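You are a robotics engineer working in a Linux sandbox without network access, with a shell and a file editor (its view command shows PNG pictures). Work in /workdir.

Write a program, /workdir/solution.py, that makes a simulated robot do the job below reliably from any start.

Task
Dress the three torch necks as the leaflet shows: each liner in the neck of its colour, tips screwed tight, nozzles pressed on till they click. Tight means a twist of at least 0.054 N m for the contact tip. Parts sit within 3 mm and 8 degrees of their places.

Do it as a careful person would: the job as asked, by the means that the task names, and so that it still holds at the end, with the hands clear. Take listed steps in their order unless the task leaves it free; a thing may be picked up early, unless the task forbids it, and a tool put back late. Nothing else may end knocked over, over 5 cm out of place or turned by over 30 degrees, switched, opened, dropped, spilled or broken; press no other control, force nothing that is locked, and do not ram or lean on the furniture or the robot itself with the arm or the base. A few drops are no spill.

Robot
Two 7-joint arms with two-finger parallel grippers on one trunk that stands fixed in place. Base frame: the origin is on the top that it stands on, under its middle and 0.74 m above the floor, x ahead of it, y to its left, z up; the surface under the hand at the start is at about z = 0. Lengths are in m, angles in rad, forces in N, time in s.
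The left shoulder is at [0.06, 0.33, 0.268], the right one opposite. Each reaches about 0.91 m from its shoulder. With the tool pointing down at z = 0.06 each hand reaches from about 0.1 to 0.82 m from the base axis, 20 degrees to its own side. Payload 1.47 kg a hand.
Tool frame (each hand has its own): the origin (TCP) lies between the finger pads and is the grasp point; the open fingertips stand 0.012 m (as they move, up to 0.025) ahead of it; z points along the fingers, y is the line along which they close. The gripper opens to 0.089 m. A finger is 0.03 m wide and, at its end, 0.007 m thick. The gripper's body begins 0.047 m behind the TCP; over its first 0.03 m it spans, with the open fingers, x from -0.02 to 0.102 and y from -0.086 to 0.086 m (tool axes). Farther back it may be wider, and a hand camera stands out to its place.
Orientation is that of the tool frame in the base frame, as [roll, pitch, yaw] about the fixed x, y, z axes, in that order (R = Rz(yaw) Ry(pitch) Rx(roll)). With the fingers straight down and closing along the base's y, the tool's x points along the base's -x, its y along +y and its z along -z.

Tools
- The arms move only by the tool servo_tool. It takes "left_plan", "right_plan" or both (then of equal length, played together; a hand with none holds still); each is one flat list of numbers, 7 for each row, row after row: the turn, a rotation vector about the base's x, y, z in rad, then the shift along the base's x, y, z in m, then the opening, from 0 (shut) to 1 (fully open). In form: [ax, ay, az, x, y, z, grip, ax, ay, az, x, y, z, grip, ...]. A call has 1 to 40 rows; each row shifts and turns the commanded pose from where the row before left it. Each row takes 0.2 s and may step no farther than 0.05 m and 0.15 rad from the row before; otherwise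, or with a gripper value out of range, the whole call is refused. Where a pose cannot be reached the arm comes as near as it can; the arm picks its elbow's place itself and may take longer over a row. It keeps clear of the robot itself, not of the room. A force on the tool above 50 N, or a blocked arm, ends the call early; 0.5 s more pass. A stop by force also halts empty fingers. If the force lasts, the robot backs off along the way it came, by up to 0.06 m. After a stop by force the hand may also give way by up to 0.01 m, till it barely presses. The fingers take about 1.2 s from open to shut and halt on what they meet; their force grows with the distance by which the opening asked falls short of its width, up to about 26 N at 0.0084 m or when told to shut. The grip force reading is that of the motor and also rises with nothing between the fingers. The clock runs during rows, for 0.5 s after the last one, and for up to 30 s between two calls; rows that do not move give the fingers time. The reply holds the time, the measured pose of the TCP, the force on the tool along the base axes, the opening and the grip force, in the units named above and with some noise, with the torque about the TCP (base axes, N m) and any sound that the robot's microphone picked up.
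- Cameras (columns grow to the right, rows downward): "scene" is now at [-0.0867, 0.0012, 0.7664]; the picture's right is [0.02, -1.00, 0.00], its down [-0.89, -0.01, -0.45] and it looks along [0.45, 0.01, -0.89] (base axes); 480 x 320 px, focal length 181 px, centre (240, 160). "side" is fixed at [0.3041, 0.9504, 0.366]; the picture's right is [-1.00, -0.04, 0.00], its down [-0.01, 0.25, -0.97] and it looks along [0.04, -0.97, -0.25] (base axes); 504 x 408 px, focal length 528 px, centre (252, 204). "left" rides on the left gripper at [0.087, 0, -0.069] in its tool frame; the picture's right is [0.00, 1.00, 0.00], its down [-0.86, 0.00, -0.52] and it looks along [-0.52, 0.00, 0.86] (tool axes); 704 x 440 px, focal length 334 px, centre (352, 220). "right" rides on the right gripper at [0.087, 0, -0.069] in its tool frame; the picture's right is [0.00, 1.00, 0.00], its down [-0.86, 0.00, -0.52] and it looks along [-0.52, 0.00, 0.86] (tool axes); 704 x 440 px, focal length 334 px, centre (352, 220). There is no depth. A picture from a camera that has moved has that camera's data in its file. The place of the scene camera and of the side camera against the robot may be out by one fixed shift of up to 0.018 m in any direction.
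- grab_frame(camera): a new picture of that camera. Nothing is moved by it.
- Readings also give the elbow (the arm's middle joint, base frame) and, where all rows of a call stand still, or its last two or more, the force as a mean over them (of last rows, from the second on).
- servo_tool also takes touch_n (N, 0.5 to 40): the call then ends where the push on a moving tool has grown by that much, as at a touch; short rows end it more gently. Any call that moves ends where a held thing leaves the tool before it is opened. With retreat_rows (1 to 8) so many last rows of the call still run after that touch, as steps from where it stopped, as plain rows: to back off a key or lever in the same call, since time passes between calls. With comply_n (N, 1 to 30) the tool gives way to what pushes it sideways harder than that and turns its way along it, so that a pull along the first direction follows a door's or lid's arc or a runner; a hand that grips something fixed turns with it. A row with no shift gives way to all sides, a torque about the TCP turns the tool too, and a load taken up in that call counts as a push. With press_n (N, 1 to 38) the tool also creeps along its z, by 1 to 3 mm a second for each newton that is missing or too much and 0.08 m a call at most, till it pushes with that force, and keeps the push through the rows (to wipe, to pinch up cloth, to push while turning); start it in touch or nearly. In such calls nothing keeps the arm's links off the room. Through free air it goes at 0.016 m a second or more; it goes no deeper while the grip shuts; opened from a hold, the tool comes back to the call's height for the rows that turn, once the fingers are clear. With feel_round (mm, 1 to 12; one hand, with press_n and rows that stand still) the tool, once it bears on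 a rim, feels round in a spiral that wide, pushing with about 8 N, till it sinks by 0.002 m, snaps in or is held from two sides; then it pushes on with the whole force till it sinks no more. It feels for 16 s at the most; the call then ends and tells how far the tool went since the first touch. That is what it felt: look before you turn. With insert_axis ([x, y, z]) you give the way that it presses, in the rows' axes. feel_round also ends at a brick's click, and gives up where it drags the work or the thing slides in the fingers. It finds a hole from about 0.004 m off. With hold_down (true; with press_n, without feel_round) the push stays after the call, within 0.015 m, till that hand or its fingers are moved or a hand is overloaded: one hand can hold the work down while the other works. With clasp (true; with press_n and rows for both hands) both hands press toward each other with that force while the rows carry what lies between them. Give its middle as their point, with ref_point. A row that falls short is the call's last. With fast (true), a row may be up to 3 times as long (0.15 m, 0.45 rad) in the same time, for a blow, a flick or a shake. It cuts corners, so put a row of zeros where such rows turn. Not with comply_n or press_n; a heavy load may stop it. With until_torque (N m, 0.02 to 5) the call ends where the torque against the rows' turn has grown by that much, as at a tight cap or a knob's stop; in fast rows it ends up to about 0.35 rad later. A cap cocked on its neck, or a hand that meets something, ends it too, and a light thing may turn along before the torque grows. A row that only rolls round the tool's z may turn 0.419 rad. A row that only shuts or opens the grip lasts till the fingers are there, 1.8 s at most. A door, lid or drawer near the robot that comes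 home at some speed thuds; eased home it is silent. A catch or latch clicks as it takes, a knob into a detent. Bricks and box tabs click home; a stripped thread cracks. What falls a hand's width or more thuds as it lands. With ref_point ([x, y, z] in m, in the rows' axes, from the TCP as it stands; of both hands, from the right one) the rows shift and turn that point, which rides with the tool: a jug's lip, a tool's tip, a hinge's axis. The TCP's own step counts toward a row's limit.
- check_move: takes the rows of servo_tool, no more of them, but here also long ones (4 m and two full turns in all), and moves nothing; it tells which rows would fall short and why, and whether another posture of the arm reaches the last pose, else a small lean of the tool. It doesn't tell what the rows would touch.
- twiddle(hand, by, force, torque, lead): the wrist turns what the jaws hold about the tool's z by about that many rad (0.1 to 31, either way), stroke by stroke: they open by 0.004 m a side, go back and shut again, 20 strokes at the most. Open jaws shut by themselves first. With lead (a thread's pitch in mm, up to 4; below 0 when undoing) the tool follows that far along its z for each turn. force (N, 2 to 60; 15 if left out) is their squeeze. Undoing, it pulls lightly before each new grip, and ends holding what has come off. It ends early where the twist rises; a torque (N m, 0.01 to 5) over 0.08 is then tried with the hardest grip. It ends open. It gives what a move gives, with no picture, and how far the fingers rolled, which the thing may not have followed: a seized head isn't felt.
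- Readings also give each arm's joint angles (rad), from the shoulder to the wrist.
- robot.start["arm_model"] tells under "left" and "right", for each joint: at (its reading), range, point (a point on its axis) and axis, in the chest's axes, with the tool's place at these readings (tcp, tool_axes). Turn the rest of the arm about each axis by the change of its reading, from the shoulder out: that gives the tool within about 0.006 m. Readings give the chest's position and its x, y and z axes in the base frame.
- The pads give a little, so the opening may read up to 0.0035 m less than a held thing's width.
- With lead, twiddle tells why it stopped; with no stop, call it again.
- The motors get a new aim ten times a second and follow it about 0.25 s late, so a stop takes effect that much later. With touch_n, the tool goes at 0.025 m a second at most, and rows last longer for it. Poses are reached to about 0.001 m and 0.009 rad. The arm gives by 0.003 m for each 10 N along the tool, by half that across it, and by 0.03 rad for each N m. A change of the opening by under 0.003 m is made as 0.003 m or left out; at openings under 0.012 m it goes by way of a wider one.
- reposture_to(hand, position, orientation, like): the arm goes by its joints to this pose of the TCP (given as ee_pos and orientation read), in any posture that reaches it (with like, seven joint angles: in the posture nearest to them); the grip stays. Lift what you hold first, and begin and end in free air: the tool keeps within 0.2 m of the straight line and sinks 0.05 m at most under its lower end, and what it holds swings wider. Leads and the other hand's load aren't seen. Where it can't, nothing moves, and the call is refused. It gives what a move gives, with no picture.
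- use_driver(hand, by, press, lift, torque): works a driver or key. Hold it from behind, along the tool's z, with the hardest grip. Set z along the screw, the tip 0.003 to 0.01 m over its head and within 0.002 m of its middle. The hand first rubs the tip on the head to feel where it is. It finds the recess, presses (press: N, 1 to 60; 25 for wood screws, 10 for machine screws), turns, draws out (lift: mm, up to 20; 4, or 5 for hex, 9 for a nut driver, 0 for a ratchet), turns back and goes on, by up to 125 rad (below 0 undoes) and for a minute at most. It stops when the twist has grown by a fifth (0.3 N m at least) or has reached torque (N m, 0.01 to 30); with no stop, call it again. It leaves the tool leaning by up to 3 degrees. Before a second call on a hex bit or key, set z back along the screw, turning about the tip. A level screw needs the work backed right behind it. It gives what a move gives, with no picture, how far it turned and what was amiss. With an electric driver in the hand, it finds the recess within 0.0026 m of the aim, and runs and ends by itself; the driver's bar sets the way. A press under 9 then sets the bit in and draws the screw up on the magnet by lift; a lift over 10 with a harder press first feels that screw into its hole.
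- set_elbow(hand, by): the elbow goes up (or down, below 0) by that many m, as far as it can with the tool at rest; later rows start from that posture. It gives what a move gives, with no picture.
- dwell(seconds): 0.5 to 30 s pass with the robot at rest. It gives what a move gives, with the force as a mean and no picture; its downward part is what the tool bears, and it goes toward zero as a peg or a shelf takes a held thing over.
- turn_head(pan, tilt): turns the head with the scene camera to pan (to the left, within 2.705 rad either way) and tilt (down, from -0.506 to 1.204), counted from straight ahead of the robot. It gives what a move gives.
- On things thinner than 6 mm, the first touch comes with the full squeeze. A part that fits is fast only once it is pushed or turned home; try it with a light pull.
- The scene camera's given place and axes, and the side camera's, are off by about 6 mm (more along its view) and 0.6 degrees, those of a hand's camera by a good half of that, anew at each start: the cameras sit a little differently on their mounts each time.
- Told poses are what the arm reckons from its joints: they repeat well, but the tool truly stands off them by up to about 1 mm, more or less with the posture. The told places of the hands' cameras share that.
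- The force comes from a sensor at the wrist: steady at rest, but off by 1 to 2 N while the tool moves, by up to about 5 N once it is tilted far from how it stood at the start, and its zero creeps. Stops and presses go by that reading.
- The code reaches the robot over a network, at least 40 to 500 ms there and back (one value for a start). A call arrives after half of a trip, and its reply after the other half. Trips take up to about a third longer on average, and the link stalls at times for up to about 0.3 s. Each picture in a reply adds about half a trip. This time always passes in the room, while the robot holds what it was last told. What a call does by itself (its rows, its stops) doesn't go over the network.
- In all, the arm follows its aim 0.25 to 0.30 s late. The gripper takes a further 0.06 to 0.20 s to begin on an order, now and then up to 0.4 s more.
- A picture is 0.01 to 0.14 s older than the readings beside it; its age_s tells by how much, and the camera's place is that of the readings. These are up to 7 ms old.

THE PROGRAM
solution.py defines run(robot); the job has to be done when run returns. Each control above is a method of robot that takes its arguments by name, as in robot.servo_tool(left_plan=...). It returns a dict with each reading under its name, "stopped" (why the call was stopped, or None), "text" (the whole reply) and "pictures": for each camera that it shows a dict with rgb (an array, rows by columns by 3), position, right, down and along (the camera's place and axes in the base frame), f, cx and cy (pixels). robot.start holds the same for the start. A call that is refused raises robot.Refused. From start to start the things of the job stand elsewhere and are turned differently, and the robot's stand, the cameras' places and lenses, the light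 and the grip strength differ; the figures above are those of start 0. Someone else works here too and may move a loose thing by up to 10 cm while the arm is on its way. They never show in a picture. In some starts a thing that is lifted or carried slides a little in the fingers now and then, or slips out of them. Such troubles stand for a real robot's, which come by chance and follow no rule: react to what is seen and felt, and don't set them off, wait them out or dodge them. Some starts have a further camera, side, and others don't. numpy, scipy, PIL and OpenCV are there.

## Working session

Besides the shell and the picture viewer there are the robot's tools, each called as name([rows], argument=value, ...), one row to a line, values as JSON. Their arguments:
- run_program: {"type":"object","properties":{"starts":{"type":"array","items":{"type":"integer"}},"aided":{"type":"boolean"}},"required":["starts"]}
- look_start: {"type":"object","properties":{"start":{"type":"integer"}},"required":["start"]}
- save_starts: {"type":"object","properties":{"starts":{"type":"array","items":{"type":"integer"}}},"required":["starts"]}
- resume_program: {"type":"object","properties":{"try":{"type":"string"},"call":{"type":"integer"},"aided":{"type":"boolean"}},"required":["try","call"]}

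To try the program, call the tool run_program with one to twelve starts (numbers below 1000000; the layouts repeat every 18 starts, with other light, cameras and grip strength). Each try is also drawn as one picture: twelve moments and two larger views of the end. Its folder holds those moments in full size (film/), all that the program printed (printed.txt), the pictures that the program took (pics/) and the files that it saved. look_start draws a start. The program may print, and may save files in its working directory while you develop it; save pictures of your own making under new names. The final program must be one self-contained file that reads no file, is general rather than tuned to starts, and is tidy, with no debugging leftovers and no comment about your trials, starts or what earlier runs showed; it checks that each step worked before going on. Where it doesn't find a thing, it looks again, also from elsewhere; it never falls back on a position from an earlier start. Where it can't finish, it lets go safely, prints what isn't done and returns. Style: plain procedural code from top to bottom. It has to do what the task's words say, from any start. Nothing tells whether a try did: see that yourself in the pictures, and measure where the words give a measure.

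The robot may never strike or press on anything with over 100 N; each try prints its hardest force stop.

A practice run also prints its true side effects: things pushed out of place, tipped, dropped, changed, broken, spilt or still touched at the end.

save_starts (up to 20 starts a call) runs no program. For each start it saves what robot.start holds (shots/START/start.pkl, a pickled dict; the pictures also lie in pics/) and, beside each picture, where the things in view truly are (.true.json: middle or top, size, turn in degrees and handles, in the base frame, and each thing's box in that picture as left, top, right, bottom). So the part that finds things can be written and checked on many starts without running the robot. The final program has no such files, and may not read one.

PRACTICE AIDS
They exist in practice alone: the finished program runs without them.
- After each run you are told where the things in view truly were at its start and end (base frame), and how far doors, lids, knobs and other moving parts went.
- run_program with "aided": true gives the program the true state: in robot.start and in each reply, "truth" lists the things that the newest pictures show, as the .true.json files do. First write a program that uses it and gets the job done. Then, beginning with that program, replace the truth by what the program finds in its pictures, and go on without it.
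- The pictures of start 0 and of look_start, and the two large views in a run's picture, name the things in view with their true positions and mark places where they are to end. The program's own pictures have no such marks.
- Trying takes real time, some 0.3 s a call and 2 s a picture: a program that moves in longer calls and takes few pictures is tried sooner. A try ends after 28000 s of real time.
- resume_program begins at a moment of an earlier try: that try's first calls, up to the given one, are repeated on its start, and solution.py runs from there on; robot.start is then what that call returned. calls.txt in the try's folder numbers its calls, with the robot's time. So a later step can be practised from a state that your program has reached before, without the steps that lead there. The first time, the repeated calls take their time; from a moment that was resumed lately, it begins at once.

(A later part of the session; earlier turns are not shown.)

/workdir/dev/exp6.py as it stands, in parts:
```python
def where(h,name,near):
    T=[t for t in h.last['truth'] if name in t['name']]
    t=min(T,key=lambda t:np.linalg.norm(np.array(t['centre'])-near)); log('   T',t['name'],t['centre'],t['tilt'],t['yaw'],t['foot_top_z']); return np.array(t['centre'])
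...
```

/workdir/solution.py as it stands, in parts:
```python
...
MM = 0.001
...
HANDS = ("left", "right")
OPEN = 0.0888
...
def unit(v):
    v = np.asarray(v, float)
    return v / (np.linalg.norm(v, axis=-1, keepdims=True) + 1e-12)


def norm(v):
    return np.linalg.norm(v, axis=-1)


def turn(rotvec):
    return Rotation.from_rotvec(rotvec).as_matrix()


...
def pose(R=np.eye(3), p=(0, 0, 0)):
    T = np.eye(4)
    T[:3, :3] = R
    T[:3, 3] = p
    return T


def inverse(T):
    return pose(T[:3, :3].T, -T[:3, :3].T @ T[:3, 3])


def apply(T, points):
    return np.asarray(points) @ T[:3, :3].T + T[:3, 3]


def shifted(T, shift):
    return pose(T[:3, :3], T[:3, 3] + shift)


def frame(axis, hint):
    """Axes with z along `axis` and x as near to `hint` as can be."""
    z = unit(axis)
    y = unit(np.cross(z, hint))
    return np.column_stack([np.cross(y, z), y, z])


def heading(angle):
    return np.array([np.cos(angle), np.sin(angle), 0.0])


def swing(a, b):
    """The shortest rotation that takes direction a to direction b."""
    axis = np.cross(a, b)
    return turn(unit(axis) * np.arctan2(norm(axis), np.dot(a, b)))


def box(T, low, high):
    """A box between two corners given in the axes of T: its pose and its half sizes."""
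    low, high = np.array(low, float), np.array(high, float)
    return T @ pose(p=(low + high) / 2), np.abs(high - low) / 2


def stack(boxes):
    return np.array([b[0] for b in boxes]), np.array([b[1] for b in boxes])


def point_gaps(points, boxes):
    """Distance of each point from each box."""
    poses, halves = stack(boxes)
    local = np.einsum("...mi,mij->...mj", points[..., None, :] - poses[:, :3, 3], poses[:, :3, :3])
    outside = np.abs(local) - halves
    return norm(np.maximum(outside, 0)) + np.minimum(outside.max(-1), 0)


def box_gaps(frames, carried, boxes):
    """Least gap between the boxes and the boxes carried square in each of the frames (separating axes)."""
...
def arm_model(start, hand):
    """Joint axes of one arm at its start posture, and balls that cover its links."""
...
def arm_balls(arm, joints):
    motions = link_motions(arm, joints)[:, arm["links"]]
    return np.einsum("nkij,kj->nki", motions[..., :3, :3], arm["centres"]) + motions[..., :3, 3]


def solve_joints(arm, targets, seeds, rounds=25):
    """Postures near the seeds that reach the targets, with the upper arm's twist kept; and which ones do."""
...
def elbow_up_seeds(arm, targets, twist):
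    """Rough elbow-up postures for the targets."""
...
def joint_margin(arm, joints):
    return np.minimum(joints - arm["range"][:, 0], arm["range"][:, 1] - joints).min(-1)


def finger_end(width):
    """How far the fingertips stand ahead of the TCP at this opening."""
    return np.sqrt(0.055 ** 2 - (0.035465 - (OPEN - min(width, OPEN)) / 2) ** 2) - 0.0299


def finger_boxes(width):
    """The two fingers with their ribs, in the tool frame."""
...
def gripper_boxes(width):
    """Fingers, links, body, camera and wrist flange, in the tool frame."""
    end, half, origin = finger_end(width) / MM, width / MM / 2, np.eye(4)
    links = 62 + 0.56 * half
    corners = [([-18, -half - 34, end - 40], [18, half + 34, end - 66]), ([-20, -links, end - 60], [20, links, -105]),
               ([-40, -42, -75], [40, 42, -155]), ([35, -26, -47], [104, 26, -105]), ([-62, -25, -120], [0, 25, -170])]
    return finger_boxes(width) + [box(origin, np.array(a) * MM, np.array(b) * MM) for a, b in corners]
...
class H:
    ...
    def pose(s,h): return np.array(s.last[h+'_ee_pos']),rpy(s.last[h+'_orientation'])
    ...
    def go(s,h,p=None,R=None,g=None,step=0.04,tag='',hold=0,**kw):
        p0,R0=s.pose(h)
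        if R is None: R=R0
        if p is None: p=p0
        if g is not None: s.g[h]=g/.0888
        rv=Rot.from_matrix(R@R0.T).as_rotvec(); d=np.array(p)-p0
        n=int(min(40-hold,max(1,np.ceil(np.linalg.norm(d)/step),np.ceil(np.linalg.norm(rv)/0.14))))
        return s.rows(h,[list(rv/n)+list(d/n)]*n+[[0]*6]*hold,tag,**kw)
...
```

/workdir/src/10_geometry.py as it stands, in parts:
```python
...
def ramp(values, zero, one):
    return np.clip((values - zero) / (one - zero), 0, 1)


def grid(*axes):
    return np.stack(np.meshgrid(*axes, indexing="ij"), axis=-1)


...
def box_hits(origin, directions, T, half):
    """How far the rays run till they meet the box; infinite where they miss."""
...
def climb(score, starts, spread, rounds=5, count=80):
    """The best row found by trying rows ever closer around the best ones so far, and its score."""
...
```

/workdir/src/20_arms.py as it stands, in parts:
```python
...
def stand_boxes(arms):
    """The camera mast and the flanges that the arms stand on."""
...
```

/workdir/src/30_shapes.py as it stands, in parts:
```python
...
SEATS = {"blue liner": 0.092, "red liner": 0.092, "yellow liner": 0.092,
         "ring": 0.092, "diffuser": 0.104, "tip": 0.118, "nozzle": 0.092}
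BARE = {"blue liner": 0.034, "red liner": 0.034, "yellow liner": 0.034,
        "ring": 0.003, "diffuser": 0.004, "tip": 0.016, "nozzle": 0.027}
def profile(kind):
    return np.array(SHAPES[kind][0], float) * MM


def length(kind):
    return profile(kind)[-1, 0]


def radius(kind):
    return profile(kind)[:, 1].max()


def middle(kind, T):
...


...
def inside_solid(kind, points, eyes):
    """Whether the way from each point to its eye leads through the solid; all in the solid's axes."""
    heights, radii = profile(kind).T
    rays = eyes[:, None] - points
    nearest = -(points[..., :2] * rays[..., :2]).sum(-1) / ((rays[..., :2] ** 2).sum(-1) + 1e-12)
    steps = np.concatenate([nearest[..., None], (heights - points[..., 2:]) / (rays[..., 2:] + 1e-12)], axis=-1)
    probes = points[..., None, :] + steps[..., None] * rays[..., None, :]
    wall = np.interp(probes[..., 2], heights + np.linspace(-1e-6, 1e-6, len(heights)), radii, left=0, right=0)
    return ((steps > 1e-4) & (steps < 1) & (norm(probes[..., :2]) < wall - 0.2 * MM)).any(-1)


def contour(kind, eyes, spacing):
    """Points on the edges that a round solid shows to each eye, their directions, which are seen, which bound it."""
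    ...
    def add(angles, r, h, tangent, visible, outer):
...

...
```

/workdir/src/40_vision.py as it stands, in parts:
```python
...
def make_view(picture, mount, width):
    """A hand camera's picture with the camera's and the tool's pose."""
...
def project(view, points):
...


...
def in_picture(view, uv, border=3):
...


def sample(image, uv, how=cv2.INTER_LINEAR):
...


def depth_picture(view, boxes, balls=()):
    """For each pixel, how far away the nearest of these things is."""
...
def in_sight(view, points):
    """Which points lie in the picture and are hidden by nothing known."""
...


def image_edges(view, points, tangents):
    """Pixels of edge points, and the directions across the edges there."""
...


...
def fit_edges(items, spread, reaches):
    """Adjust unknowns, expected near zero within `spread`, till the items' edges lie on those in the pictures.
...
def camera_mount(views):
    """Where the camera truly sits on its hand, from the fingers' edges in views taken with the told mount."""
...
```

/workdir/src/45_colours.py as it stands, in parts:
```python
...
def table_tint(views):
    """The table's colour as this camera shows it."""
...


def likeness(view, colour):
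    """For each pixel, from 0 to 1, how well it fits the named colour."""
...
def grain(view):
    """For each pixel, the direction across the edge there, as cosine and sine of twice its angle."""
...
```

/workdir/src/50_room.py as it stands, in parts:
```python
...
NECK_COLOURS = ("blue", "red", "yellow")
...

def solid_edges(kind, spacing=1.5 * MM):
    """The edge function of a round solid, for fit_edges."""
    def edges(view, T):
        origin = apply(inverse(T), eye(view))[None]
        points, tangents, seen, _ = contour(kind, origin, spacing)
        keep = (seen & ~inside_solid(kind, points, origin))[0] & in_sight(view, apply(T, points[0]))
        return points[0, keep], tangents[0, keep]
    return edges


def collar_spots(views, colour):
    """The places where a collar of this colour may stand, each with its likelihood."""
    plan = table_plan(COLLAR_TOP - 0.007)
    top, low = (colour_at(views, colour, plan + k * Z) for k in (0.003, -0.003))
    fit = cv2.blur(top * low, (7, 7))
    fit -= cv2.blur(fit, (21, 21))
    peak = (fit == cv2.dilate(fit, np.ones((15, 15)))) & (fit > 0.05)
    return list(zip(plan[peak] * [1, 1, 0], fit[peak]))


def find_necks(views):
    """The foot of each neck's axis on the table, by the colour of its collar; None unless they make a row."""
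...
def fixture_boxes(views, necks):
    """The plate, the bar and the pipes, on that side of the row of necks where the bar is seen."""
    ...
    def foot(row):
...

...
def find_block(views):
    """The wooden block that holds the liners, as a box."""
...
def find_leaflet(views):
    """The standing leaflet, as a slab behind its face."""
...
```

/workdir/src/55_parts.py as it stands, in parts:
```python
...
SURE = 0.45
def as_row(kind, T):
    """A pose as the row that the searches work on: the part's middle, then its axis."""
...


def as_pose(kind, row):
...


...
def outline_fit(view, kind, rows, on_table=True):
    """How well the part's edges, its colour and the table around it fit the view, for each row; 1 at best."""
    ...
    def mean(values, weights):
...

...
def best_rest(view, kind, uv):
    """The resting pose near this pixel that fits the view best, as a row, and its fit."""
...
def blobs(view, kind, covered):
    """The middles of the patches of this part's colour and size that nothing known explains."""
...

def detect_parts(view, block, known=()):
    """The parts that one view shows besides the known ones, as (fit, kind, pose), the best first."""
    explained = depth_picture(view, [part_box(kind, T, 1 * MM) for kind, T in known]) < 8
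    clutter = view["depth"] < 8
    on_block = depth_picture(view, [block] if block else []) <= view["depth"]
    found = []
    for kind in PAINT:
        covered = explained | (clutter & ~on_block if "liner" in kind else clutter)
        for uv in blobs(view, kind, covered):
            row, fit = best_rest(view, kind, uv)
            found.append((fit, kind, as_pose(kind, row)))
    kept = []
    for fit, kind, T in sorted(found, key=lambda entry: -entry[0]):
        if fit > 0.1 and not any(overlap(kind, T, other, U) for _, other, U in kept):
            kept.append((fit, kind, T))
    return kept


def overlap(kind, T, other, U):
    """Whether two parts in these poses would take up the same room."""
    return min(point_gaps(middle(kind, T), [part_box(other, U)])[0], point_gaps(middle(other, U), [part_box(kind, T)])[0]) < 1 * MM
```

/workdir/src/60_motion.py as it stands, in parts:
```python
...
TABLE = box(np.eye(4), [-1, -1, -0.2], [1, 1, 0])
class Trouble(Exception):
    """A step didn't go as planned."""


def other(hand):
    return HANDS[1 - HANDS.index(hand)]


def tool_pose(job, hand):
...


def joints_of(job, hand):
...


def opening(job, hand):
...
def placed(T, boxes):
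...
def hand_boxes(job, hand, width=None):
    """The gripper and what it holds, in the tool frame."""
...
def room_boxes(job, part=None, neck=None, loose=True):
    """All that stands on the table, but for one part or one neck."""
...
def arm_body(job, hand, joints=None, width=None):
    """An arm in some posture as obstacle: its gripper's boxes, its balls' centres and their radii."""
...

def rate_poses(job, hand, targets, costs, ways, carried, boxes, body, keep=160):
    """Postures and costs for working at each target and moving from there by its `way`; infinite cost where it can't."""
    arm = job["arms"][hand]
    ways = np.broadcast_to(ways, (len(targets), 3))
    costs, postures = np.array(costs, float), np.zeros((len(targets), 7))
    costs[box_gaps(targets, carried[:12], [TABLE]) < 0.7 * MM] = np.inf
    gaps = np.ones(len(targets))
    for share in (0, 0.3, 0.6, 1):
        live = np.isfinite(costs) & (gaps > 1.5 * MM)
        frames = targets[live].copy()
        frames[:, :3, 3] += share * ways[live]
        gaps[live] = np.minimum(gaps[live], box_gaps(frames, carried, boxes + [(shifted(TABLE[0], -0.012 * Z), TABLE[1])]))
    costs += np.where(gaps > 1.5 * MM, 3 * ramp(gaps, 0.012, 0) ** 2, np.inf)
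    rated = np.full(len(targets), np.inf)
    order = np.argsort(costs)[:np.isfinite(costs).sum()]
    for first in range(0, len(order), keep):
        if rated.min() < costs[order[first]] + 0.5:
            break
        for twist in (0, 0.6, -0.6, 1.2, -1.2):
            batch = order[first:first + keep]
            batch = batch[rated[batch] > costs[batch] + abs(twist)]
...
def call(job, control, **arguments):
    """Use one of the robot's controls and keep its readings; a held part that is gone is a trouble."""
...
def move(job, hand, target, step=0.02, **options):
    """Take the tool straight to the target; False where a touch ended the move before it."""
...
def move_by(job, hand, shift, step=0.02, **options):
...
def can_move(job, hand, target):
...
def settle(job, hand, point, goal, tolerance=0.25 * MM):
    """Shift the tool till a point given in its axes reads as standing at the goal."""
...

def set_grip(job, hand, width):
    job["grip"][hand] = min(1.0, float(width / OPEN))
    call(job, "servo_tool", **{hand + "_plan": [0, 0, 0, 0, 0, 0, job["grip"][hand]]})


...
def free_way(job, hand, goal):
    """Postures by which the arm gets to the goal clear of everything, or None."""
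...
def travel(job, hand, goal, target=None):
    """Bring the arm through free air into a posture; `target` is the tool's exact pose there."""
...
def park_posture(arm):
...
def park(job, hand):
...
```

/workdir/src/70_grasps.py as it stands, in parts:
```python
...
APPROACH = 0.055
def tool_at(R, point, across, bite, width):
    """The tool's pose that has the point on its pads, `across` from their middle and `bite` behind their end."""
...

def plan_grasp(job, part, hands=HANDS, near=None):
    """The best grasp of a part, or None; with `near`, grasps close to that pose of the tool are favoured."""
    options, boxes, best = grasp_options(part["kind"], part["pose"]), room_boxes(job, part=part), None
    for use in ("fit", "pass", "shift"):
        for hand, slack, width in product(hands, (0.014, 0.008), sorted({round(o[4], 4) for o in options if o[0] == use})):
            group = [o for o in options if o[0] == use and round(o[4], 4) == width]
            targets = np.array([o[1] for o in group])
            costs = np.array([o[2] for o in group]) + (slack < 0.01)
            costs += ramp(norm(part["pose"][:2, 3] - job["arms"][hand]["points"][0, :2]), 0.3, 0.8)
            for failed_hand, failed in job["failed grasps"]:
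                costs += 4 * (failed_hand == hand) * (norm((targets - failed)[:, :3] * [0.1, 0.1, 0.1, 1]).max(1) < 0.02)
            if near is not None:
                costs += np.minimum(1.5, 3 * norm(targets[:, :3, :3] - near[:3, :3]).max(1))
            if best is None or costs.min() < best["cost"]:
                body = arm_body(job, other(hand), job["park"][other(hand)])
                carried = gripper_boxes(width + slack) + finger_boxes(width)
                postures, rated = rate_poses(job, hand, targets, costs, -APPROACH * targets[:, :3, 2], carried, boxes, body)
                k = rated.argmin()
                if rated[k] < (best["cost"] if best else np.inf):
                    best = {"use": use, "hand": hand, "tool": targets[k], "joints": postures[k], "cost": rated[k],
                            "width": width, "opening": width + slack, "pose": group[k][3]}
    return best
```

View /workdir/v/a.png

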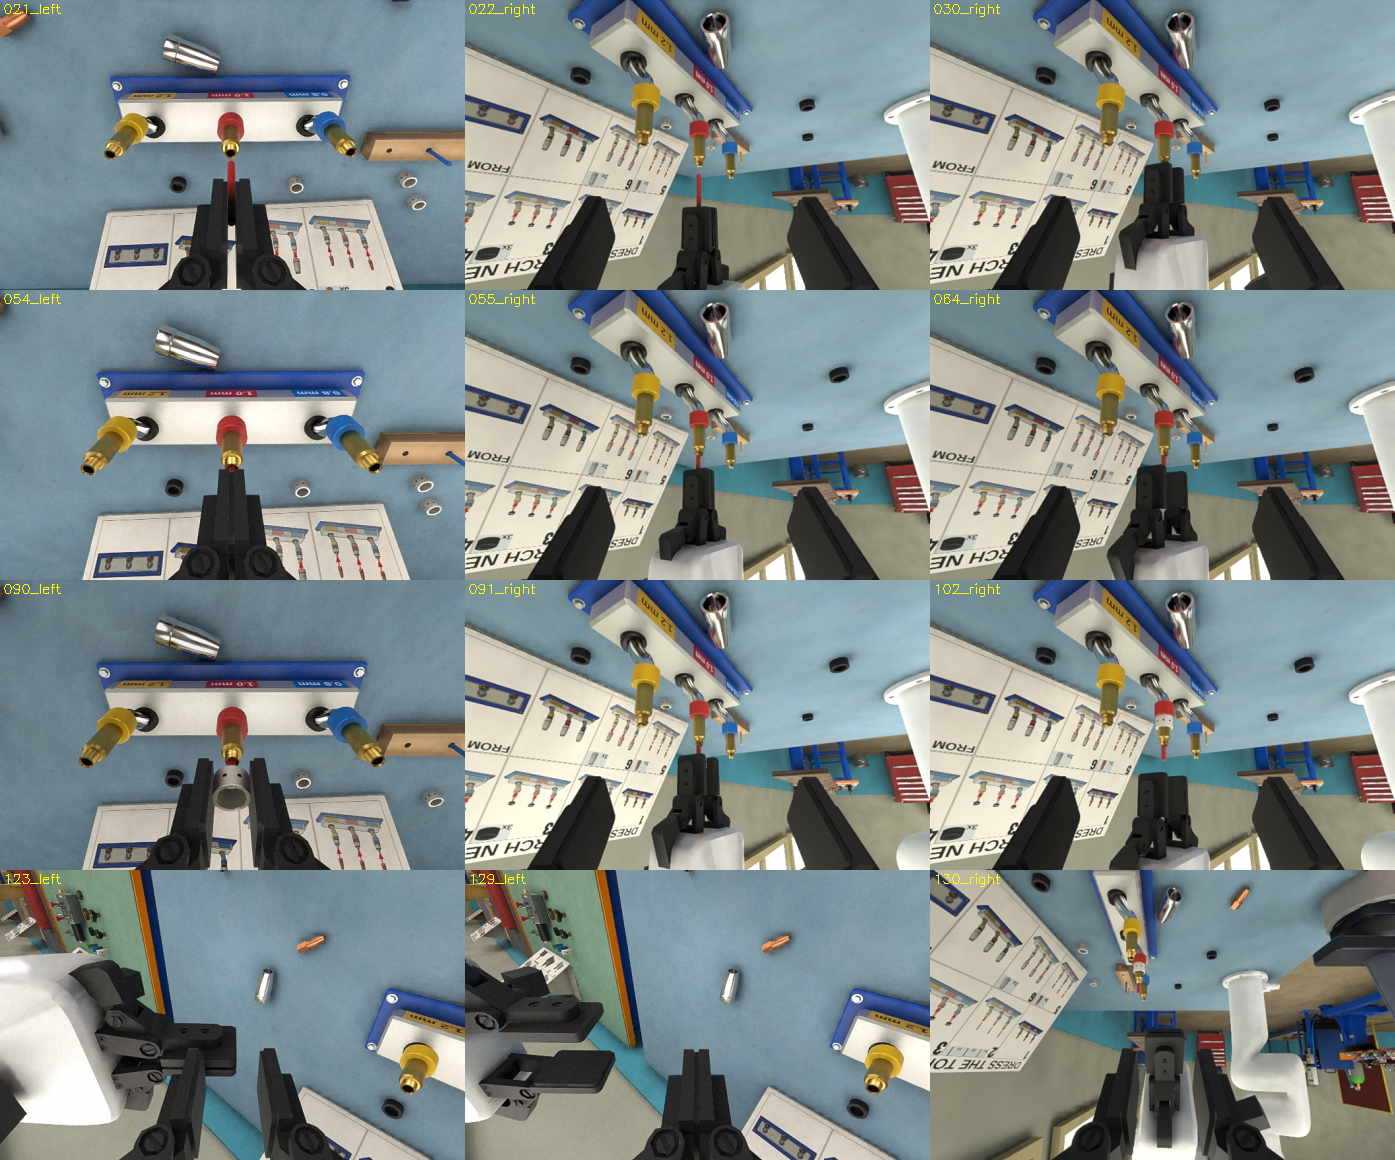

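```bash
cd /workdir && python3 - <<'EOF'
import re
p='src/30_shapes.py'; s=open(p).read()
s=s.replace("""    steps = np.concatenate([nearest[..., None], (heights""","""    steps = np.concatenate([np.maximum(nearest, 2e-4)[..., None], (heights""")
open(p,'w').write(s)
p='src/50_room.py'; s=open(p).read()
old=s[s.index("def solid_edges"):s.index("def collar_spots")]
new='''def solid_edges(kind, others=()):
    """The edge function of a round solid, for fit_edges; other solids, as (kind, pose), may hide it."""
    def edges(view, T):
        points, tangents, seen, _ = contour(kind, apply(inverse(T), eye(view))[None], 1.5 * MM)
        keep = seen[0] & in_sight(view, apply(T, points[0]))
        for name, U in [(kind, T), *others]:
            keep &= ~inside_solid(name, apply(inverse(U) @ T, points), apply(inverse(U), eye(view))[None])[0]
        return points[0, keep], tangents[0, keep]
    return edges


'''
s=s.replace(old,new); open(p,'w').write(s)
p='src/55_parts.py'; s=open(p).read()
old=s[s.index("def detect_parts"):s.index("def overlap")]
new='''def follow(view, kind, T):
    """The part near where it was known to be, if need be end for end: its fit and its pose."""
    swivel = 0.05 * (abs(T[2, 2]) < 0.95)
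    spread = np.array([2 * MM, 2 * MM, 0, swivel, swivel, 0])
    row, fit = max((climb(lambda rows: outline_fit(view, kind, rows), [as_row(kind, T) * [1, 1, 1, k, k, k]], spread, 5, 40)
                    for k in ((1, -1) if swivel and kind in ("tip", "nozzle") else (1,))), key=lambda pair: pair[1])
    return fit, kind, as_pose(kind, row)


def detect_parts(view, block, known=()):
    """The parts that one view shows, as (fit, kind, pose), the best first; `known` are those to be expected."""
    clutter = view["depth"] < 8
    on_block = depth_picture(view, [block] if block else []) <= view["depth"]
    found = [follow(view, kind, T) for kind, T in known if in_picture(view, project(view, middle(kind, T)))]
    for kind in PAINT:
        for uv in blobs(view, kind, clutter & ~on_block if "liner" in kind else clutter):
            row, fit = best_rest(view, kind, uv)
            found.append((fit, kind, as_pose(kind, row)))
    kept = []
    for fit, kind, T in sorted(found, key=lambda entry: -entry[0]):
        if fit > 0.2 and not any(overlap(kind, T, other, U) for _, other, U in kept):
            kept.append((fit, kind, T))
    return kept


def free_fit(views, kind, T):
    """The pose near this one, leaning any way, that fits the views best, and its fit."""
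    def score(rows):
        rise = np.abs(unit(rows[:, 3:])[:, 2])
        lowest = rows[:, 2] - rise * length(kind) / 2 - np.sqrt(1 - rise ** 2) * radius(kind)
        return np.mean([outline_fit(view, kind, rows) for view in views], axis=0) - ramp(lowest, -1 * MM, -8 * MM)

    sight = unit(eye(views[0]) - middle(kind, T))
    axes = [np.cos(rise) * heading(angle) + np.sin(rise) * Z for rise in (-0.4, 0, 0.4, 0.8, 1.3) for angle in np.arange(0, 6.2, 0.35)]
    starts = [np.concatenate([middle(kind, T) + k * sight, axis]) for k in np.arange(-0.024, 0.04, 0.004) for axis in axes]
    row, fit = climb(score, starts + [as_row(kind, T)], np.array([3 * MM] * 3 + [0.15] * 3), 7, 200)
    return as_pose(kind, row * ([1, 1, 1] + [-1 if row[5] < 0 and kind not in ("tip", "nozzle") else 1] * 3)), fit


'''
s=s.replace(old,new); open(p,'w').write(s)
EOF
cat > src/75_looking.py <<'EOF'


# ---------------------------------------------------------------- looking

# The first look round with the left hand: point looked at, the camera's bearing, rise and distance, and the opening.
SURVEY = [((0.42, 0.30), 0.0, 1.4, 0.46, OPEN), ((0.36, 0.08), 1.2, 1.25, 0.48, 0.045),
          ((0.12, 0.12), 0.0, 1.1, 0.5, 0.03), ((0.25, 0.42), -0.7, 1.2, 0.48, OPEN)]


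def snap(job, hand):
    """A picture from a hand's camera, with the shapes of the robot that may hide things in it."""
    view = make_view(job["robot"].grab_frame(camera=hand)["pictures"][hand], CAMERA, opening(job, hand))
    view["hand"] = hand
    view["boxes"] = (placed(view["tool"], gripper_boxes(view["width"])[:7])
                     + placed(tool_pose(job, other(hand)), gripper_boxes(opening(job, other(hand)))))
    view["balls"] = [(centre, size + 8 * MM) for name, arm in job["arms"].items()
                     for centre, size, link in zip(arm_balls(arm, joints_of(job, name))[0], arm["radii"], arm["links"])
                     if link < 5 or name != hand]
    return view


def prepare(job, view, boxes):
    """Give a view its camera's true place and tint, and the boxes that hide things in it."""
    view["camera"], view["tint"] = view["tool"] @ job["mounts"][view["hand"]], job["tints"].get(view["hand"])
    view["depth"] = depth_picture(view, view["boxes"] + boxes, view["balls"])
    return view


def look(job, hand, neck=None):
    return prepare(job, snap(job, hand), room_boxes(job, neck=neck, loose=False))


def looking_pose(point, bearing, rise, distance):
    """The tool's pose in which its camera looks at the point from this side, this steeply and from this far."""
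    along = -np.cos(rise) * heading(bearing) - np.sin(rise) * Z
    return pose(frame(along, np.cross(heading(bearing), Z)), point - distance * along) @ inverse(CAMERA)


def hidden_share(eyes, probes, boxes, balls):
    """For each eye, the share of the probe points that it can't see."""
    directions, distances = unit(probes - eyes[:, None]), norm(probes - eyes[:, None])
    nearest = np.min([box_hits(eyes[:, None], directions, T, half) for T, half in boxes], axis=0)
    hidden = nearest < distances - 1 * MM
    for centre, size in balls:
        along = ((centre - eyes)[:, None] * directions).sum(-1)
        hidden |= (along > 0) & (along < distances) & (norm(centre - eyes)[:, None] ** 2 - along ** 2 < size ** 2)
    return hidden.mean(1)


def go_to_best(job, hand, targets, postures, costs):
    """Take the arm to the cheapest target that it has a free way to; the target's index."""
    for _ in range(5):
        k = costs.argmin()
        if np.isfinite(costs[k]) and free_way(job, hand, postures[k]) is not None:
            travel(job, hand, postures[k], targets[k])
            return k
        costs = np.where(norm(postures - postures[k]) < 0.5, np.inf, costs)
    raise Trouble(f"the {hand} arm finds no place to work from")


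def rate_looks(job, hand, probes, rises, distances, liking, body, neck=None):
    """Poses from which a camera sees the probes, with postures and costs; `liking` rates the lines of sight."""
    point, boxes = probes.mean(0), room_boxes(job, loose=False)
    rows = list(product(np.arange(0, 2 * np.pi, np.pi / 12), rises, distances))
    targets = np.array([looking_pose(point, *row) for row in rows])
    eyes = (targets @ CAMERA)[:, :3, 3]
    screens = room_boxes(job, neck=neck, loose=False) + body[0]
    costs = (8 * hidden_share(eyes, probes, screens, zip(*body[1:])) + liking(unit(eyes - point))
             + [0.4 * rises.index(rise) + 0.6 * distances.index(distance) for _, rise, distance in rows])
    return (targets, *rate_poses(job, hand, targets, costs, np.zeros(3), gripper_boxes(OPEN), room_boxes(job), body, clear=0.015))


def look_at(job, point, distances=(0.22, 0.28, 0.35), shun=(), neck=None):
    """A view of the place from whichever hand has the best one, and not along the shunned lines of sight."""
    probes = point + np.vstack([0.02 * heading(np.arange(6.0)), np.zeros(3)])
    plans = {}
    for hand in HANDS:
        body = arm_body(job, other(hand), job["park"][other(hand)])
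        plans[hand] = rate_looks(job, hand, probes, (1.0, 1.25, 0.75), distances, lambda sights: sum(
            (4 * ramp(sights @ sight, 0.7, 1) for sight in shun), 0 * sights[:, 0]), body, neck)
    hand = min(HANDS, key=lambda hand: plans[hand][2].min())
    park(job, other(hand))
    go_to_best(job, hand, *plans[hand])
    set_grip(job, hand, OPEN)
    return look(job, hand, neck)


def survey(job):
    """Calibrate the hand cameras, and find the necks, the things around them and the parts."""
    views = []
    for shift in ((0, 0), (-0.05, 0.06), (0.03, -0.08)):
        for hand in HANDS:
            arm, side = job["arms"][hand], np.sign(job["arms"][hand]["points"][0, 1])
            park(job, other(hand))
            for spot, bearing, rise, distance, width in SURVEY:
                target = looking_pose(np.append(np.add(spot, shift) * [1, side], 0), side * bearing, rise, distance)[None]
                joints, reached = solve_joints(arm, target, elbow_up_seeds(arm, target, 0))
                if reached[0] and joint_margin(arm, joints[0]) > 0.02 and free_way(job, hand, joints[0]):
                    travel(job, hand, joints[0], target[0])
                    set_grip(job, hand, width)
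                    views.append(snap(job, hand))
            own = [dict(view, camera=view["tool"] @ CAMERA) for view in views if view["hand"] == hand]
            job["mounts"][hand] = camera_mount(own)[0]
            job["tints"][hand] = table_tint([prepare(job, view, job["stand"]) for view in own])
        ready = [prepare(job, dict(view), job["stand"]) for view in views]
        necks, block, leaflet = find_necks(ready), find_block(ready), find_leaflet(ready)
        if necks and block and leaflet:
            break
    if not necks:
        raise Trouble("the necks aren't to be seen")
    beyond = max(foot[0] for foot in necks.values()) + 0.19
    job["necks"], job["block"] = necks, block
    job["furniture"] = fixture_boxes(ready, necks) + [leaflet or box(np.eye(4), [beyond, -0.4, 0], [1, 0.4, 0.3])] + [block] * bool(block)
    for view in ready:
        update_parts(job, prepare(job, view, room_boxes(job, loose=False)))


# ---------------------------------------------------------------- keeping track of the loose parts

def update_parts(job, view):
    """Let a view confirm, move, add or strike off parts; a part's "fit" is how far it is believed in."""
    found = detect_parts(view, job["block"], [(part["kind"], part["pose"]) for part in job["parts"]])
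    for part in job["parts"]:
        kind, centre = part["kind"], middle(part["kind"], part["pose"])
        away, part["seen"] = norm(centre - eye(view)), 0.0
        same = [entry for entry in found if entry[1] == kind and norm(middle(kind, entry[2]) - centre) < 6 * MM + 0.15 * length(kind)]
        if same:
            fit, _, T = same[0]
            found = [entry for entry in found if entry is not same[0]]
            part["fit"], part["seen"] = 1 - (1 - part["fit"]) * (1 - 0.65 * fit), fit
            if fit / away > 0.8 * part["detail"] or (away < 0.3 and fit > SURE):
                part["pose"], part["detail"] = T, fit / away
        elif away < 0.6 and eye(view)[2] > 0.5 * away:
            probes = apply(part["pose"], grid([-1, 1], [-1, 1], [0.3, 1]).reshape(-1, 3) * [radius(kind), radius(kind), length(kind)])
            if in_sight(view, probes).all():
                part["fit"] *= 0.2 if away < 0.35 else 0.6
                job["last seen"][kind] = centre if part["fit"] > 0.15 and away < 0.35 else job["last seen"].get(kind)
    job["parts"] = [part for part in job["parts"] if part["fit"] > 0.12]
    for fit, kind, T in found:
        job["parts"].append({"kind": kind, "pose": T, "fit": 0.65 * fit, "seen": fit, "detail": fit / norm(T[:3, 3] - eye(view))})


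def forget(job, part):
    job["parts"] = [entry for entry in job["parts"] if entry is not part]


def examine(job, part):
    """Look at a doubtful part from two sides, and either learn how it lies or strike it off."""
    kind, centre = part["kind"], middle(part["kind"], part["pose"])
    views = [look_at(job, centre)]
    views.append(look_at(job, centre, shun=[unit(eye(views[0]) - centre)]))
    for view in views:
        update_parts(job, view)
    T, fit = free_fit(views, kind, part["pose"])
    resting = np.mean([follow(view, kind, part["pose"])[0] for view in views])
    rivals = [entry for entry in job["parts"] if entry is not part and overlap(kind, T, entry["kind"], entry["pose"])]
    forget(job, part)
    if fit > max([0.35] + [entry["seen"] for entry in rivals if entry["kind"] != kind]):
        for entry in rivals:
            forget(job, entry)
        lies_flat = resting > fit - 0.05 and norm(as_row(kind, T)[:3] - middle(kind, part["pose"])) < 3 * MM
        job["parts"].append(dict(part, pose=part["pose"] if lies_flat else T, fit=0.9, detail=fit / 0.22, examined=True))


def believed(job, kind):
    return [part for part in job["parts"] if part["kind"] == kind and part["fit"] > SURE]


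def search(job, kind):
    """Look for a part of this kind till one is found: first near where one was last, then all over the table."""
    start = job["last seen"].get(kind)
    if start is None:
        start = job["block"][0][:3, 3] if "liner" in kind and job["block"] else job["necks"]["red"]
    spots = grid(np.arange(0.0, 0.65, 0.15), np.arange(-0.48, 0.5, 0.16), [0.01]).reshape(-1, 3)
    spots = [start * [1, 1, 0] + 0.01 * Z] * 3 + list(spots[np.argsort(norm(spots - start))])
    sights, examined = [], 0
    while spots and not believed(job, kind):
        doubtful = [part for part in job["parts"] if part["kind"] == kind]
        try:
            if doubtful and examined < 2 + len(sights):
                part = max(doubtful, key=lambda part: part["fit"] - 0.3 * norm(part["pose"][:3, 3] - start))
                examined, part["fit"] = examined + 1, 0.8 * part["fit"]
                examine(job, part)
            else:
                spot = spots.pop(0)
                view = look_at(job, spot, (0.32, 0.38, 0.26), sights if len(sights) < 3 else ())
                sights.append(unit(eye(view) - spot))
                update_parts(job, view)
        except Trouble:
            make_safe(job)
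EOF
cat > src/80_handling.py <<'EOF'


# ---------------------------------------------------------------- taking parts up, passing them over, putting them down

def back_from(T, distance):
    return shifted(T, -distance * T[:3, 2])


def grip(job, hand, kind, T, use, width):
    """Shut the fingers on a part that lies at T and should be this wide; whether they hold it."""
    set_grip(job, hand, 0)
    felt = opening(job, hand)
    if not 0.7 * width - 0.5 * MM < felt < width + 3.5 * MM:
        return False
    U = inverse(tool_pose(job, hand)) @ T
    axis, centre = U[:3, 2], middle(kind, U)
    axis = unit(axis * ([1, 0, 1] if abs(axis[1]) < 0.7 else [0, 1, 0]))
    U = pose(swing(U[:3, 2], axis) @ U[:3, :3], centre * [1, 0, 1] - axis * length(kind) / 2)
    job["held"][hand] = {"kind": kind, "pose": U, "width": felt, "use": use}
    return True


def let_go(job, hand, slack=0.012):
    job["held"][hand] = None
    set_grip(job, hand, opening(job, hand) + slack)


def choose_grasp(job, kind):
    """The part of this kind that is the easiest to take, and its grasp."""
    search(job, kind)
    if not believed(job, kind):
        raise Hopeless(f"no {kind} is to be found")
    plans = [(part, plan_grasp(job, part)) for part in believed(job, kind)]
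    part, grasp = min(plans, key=lambda plan: plan[1]["cost"] + 8 * (1 - plan[0]["fit"]) if plan[1] else np.inf)
    if grasp is None:
        part["fit"] = SURE
        raise Trouble(f"the {kind} can't be got at")
    return part, grasp


def hover_over(job, part, grasp):
    """Bring a hand before the part and look again, till the grasp suits what is seen; that grasp."""
    for _ in range(4):
        hand, kind = grasp["hand"], part["kind"]
        job["failed grasps"].append((hand, grasp["tool"]))
        park(job, other(hand))
        set_grip(job, hand, grasp["opening"])
        travel(job, hand, grasp["joints"], back_from(grasp["tool"], APPROACH))
        job["failed grasps"].pop()
        update_parts(job, look(job, hand))
        if part["seen"] < (0.25 if part.get("examined") else 0.4):
            part["fit"] = min(part["fit"], SURE)
            raise Trouble(f"the {kind} isn't as it was seen before")
        again = plan_grasp(job, part, near=(hand, grasp["tool"]))
        if again is None:
            break
        if (again["hand"] == hand and np.abs(again["joints"] - grasp["joints"]).max() < 0.35
                and norm(again["tool"][:3, 3] - grasp["tool"][:3, 3]) < 0.015):
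            return again
        grasp = again
    raise Trouble(f"no grasp suits the {part['kind']}")


def pick(job, kind):
    """Take up a part of this kind."""
    part, grasp = choose_grasp(job, kind)
    grasp = hover_over(job, part, grasp)
    hand, target = grasp["hand"], grasp["tool"]
    job["failed grasps"].append((hand, target))
    job["last seen"][kind] = middle(kind, part["pose"])
    set_grip(job, hand, grasp["opening"])
    move(job, hand, back_from(target, APPROACH - 0.01))
    if not can_move(job, hand, target):
        raise Trouble(f"the {hand} arm can't reach the {kind}")
    part["fit"] = SURE
    if not move(job, hand, target, 0.005, touch_n=5) and norm(tool_pose(job, hand)[:3, 3] - target[:3, 3]) > 2 * MM:
        raise Trouble(f"the fingers met something on their way to the {kind}")
    settle(job, hand, np.zeros(3), target[:3, 3], 0.5 * MM)
    if not grip(job, hand, kind, grasp["pose"], grasp["use"], grasp["width"]):
        set_grip(job, hand, grasp["opening"])
        raise Trouble(f"the fingers missed the {kind}")
    job["failed grasps"].pop()
    forget(job, part)
    if "liner" in kind and abs(part["pose"][2, 2]) > 0.95:
        move_by(job, hand, 0.024 * Z, 0.008)
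    move(job, hand, back_from(job["aim"][hand], APPROACH), 0.015)


def gauge(job, hand, views):
    """Find from the views how a part truly sits in the fingers; the fit."""
    held, tool = job["held"][hand], tool_pose(job, hand)
    kind, expected = held["kind"], held["pose"]
    centre = middle(kind, expected)
    slide = np.array([3 * MM, 0.7 * MM, 3 * MM, 0.015, 0.12, 0.015])

    def place(x):
        return tool @ pose(turn(x[3:]), centre + x[:3]) @ shifted(expected, -centre)

    def score(xs):
        rows = np.hstack([apply(tool, centre + xs[:, :3]), turn(xs[:, 3:]) @ expected[:3, 2] @ tool[:3, :3].T])
        return np.mean([outline_fit(view, kind, rows, False) for view in views], axis=0) - 0.006 * norm(xs / slide) ** 2

    first, fit = climb(score, [np.zeros(6)], slide, 6, 240)
    items = [(view, solid_edges(kind), lambda x: place(first + x)) for view in views]
    x, _ = fit_edges(items, [1 * MM, 0.5 * MM, 1 * MM, 0.008, 0.03, 0.008], (2, 1.5, 1.5))
    held["pose"] = inverse(tool) @ place(first + x)
    return fit


def taking_pose(kind, T, giver, side):
    """The other hand's grasp of the part's top, with its fingers at right angles to the giver's."""
    width = 2 * np.interp(BARE[kind] + 2 * MM, *profile(kind).T)
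    return tool_at(frame(-T[:3, 2], side * giver[:3, 1]), apply(T, BARE[kind] * Z), 0, 0, width), width


def clear_spots(job):
    """Places on the table before the robot, and how far each is from everything."""
    spots = grid(np.arange(0.15, 0.4, 0.03), np.arange(-0.33, 0.34, 0.03), [0.0]).reshape(-1, 3)
    return spots, point_gaps(spots, room_boxes(job)).min(1)


def plan_passing(job, giver):
    """Where the giver shows the part, and from which side the other hand takes it."""
    held, taker = job["held"][giver], other(giver)
    kind, toward = held["kind"], np.sign(job["arms"][taker]["points"][0, 1])
    spots, room = clear_spots(job)
    central = (np.abs(spots[:, 1]) < 0.16) & (spots[:, 0] > 0.2)
    shows, costs = [], []
    for spot, gap in zip(spots[central][::2], room[central][::2]):
        for height, rise, swerve in product((0.1, 0.15, 0.21), (0.8, 0.55), (0, 0.4, -0.4)):
            axis = np.cos(rise) * heading(toward * np.pi / 2 + swerve) + np.sin(rise) * Z
            tool = frame(axis, -Z) @ frame(held["pose"][:3, 2], Z).T
            shows.append(pose(tool, spot + height * Z - tool @ middle(kind, held["pose"])))
            costs.append(8 * height + ramp(gap, 0.07, 0) + abs(swerve) + abs(rise - 0.8) + 3 * abs(spot[1]))
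    shows, boxes = np.array(shows), room_boxes(job)
    postures, costs = rate_poses(job, giver, shows, costs, -0.05 * shows[:, :3, 2], hand_boxes(job, giver, held["width"] + 0.016),
                                 boxes, arm_body(job, taker, job["park"][taker]), clear=0.012)
    plans = []
    for k in [k for k in np.argsort(costs)[:60] if np.isfinite(costs[k])]:
        joints = solve_joints(job["arms"][giver], shows[k][None], postures[k][None], 6)[0][0]
        takes, widths = zip(*(taking_pose(kind, shows[k] @ held["pose"], shows[k], side) for side in (1, -1)))
        takes = np.array([back_from(T, 0.02) for T in takes])
        body = (placed(shows[k], gripper_boxes(held["width"]))[4:], *arm_body(job, giver, joints)[1:])
        far, rated = rate_poses(job, taker, takes, [0, 0], -0.04 * takes[:, :3, 2], gripper_boxes(widths[0] + 0.016), boxes, body, clear=0.012)
        if np.isfinite(rated.min()):
            plans.append((costs[k] + rated.min(), k, joints, (1, -1)[rated.argmin()], far[rated.argmin()]))
        if len(plans) == 6:
            break
    for _, k, joints, side, far in sorted(plans, key=lambda plan: plan[:2]):
        if free_way(job, giver, joints):
            return shows[k], joints, side, far
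    raise Trouble(f"no room to pass the {kind} over")


def pass_over(job, giver):
    """Let the other hand take the part by its top."""
    held, taker = job["held"][giver], other(giver)
    kind = held["kind"]
    park(job, taker)
    show, joints, side, far = plan_passing(job, giver)
    travel(job, giver, joints, show)
    target, width = taking_pose(kind, show @ held["pose"], show, side)
    set_grip(job, taker, width + 0.016)
    travel(job, taker, far, back_from(target, 0.06))
    gauge(job, giver, [look(job, hand) for hand in HANDS])
    T = tool_pose(job, giver) @ held["pose"]
    target, _ = taking_pose(kind, T, tool_pose(job, giver), side)
    fingers = placed(tool_pose(job, giver), gripper_boxes(held["width"]))
    depths = np.array([back_from(target, k * MM) for k in np.arange(0, 7, 0.5)])
    gaps = box_gaps(depths, gripper_boxes(width + 0.016) + finger_boxes(width), fingers)
    if gaps.max() < 1.5 * MM:
        held["use"] = "shift"
        raise Trouble(f"too little of the {kind} is bare")
    target = depths[(gaps >= 1.5 * MM).argmax()]
    move(job, taker, back_from(target, 0.035))
    if not move(job, taker, target, 0.004, touch_n=4):
        if norm(tool_pose(job, taker)[:3, 3] - target[:3, 3]) > 4 * MM:
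            raise Trouble(f"the fingers met something on their way to the {kind}")
        move(job, taker, back_from(job["aim"][taker], 1 * MM))
    if not grip(job, taker, kind, T, "fit", width):
        set_grip(job, taker, width + 0.016)
        raise Trouble(f"the fingers missed the {kind}")
    let_go(job, giver, 0.016)
    move(job, giver, back_from(job["aim"][giver], 0.05))


def put_down(job, hand):
    """Put the held part on a clear place where it is easy to take up again."""
    held = job["held"][hand]
    kind, axis = held["kind"], held["pose"][:3, 2]
    upright = abs(axis[2]) > 0.55 and (axis[2] < 0 or kind not in ("tip", "nozzle"))
    if upright and ("liner" not in kind or abs(axis[2]) > 0.9):
        R, height = swing(-np.sign(axis[2]) * axis, Z), length(kind) / 2
    else:
        R, height = frame(X, -Z) @ frame(axis, Z).T, radius(kind)
    spots, room = clear_spots(job)
    own_base = norm(spots - job["arms"][hand]["points"][0] * [1, 1, 0])
    merit = 4 * ramp(room, 0.08, 0.02) + 12 * np.abs(own_base - 0.3) + 12 * ramp(np.abs(spots[:, 1]), 0.12, 0) * 0.12
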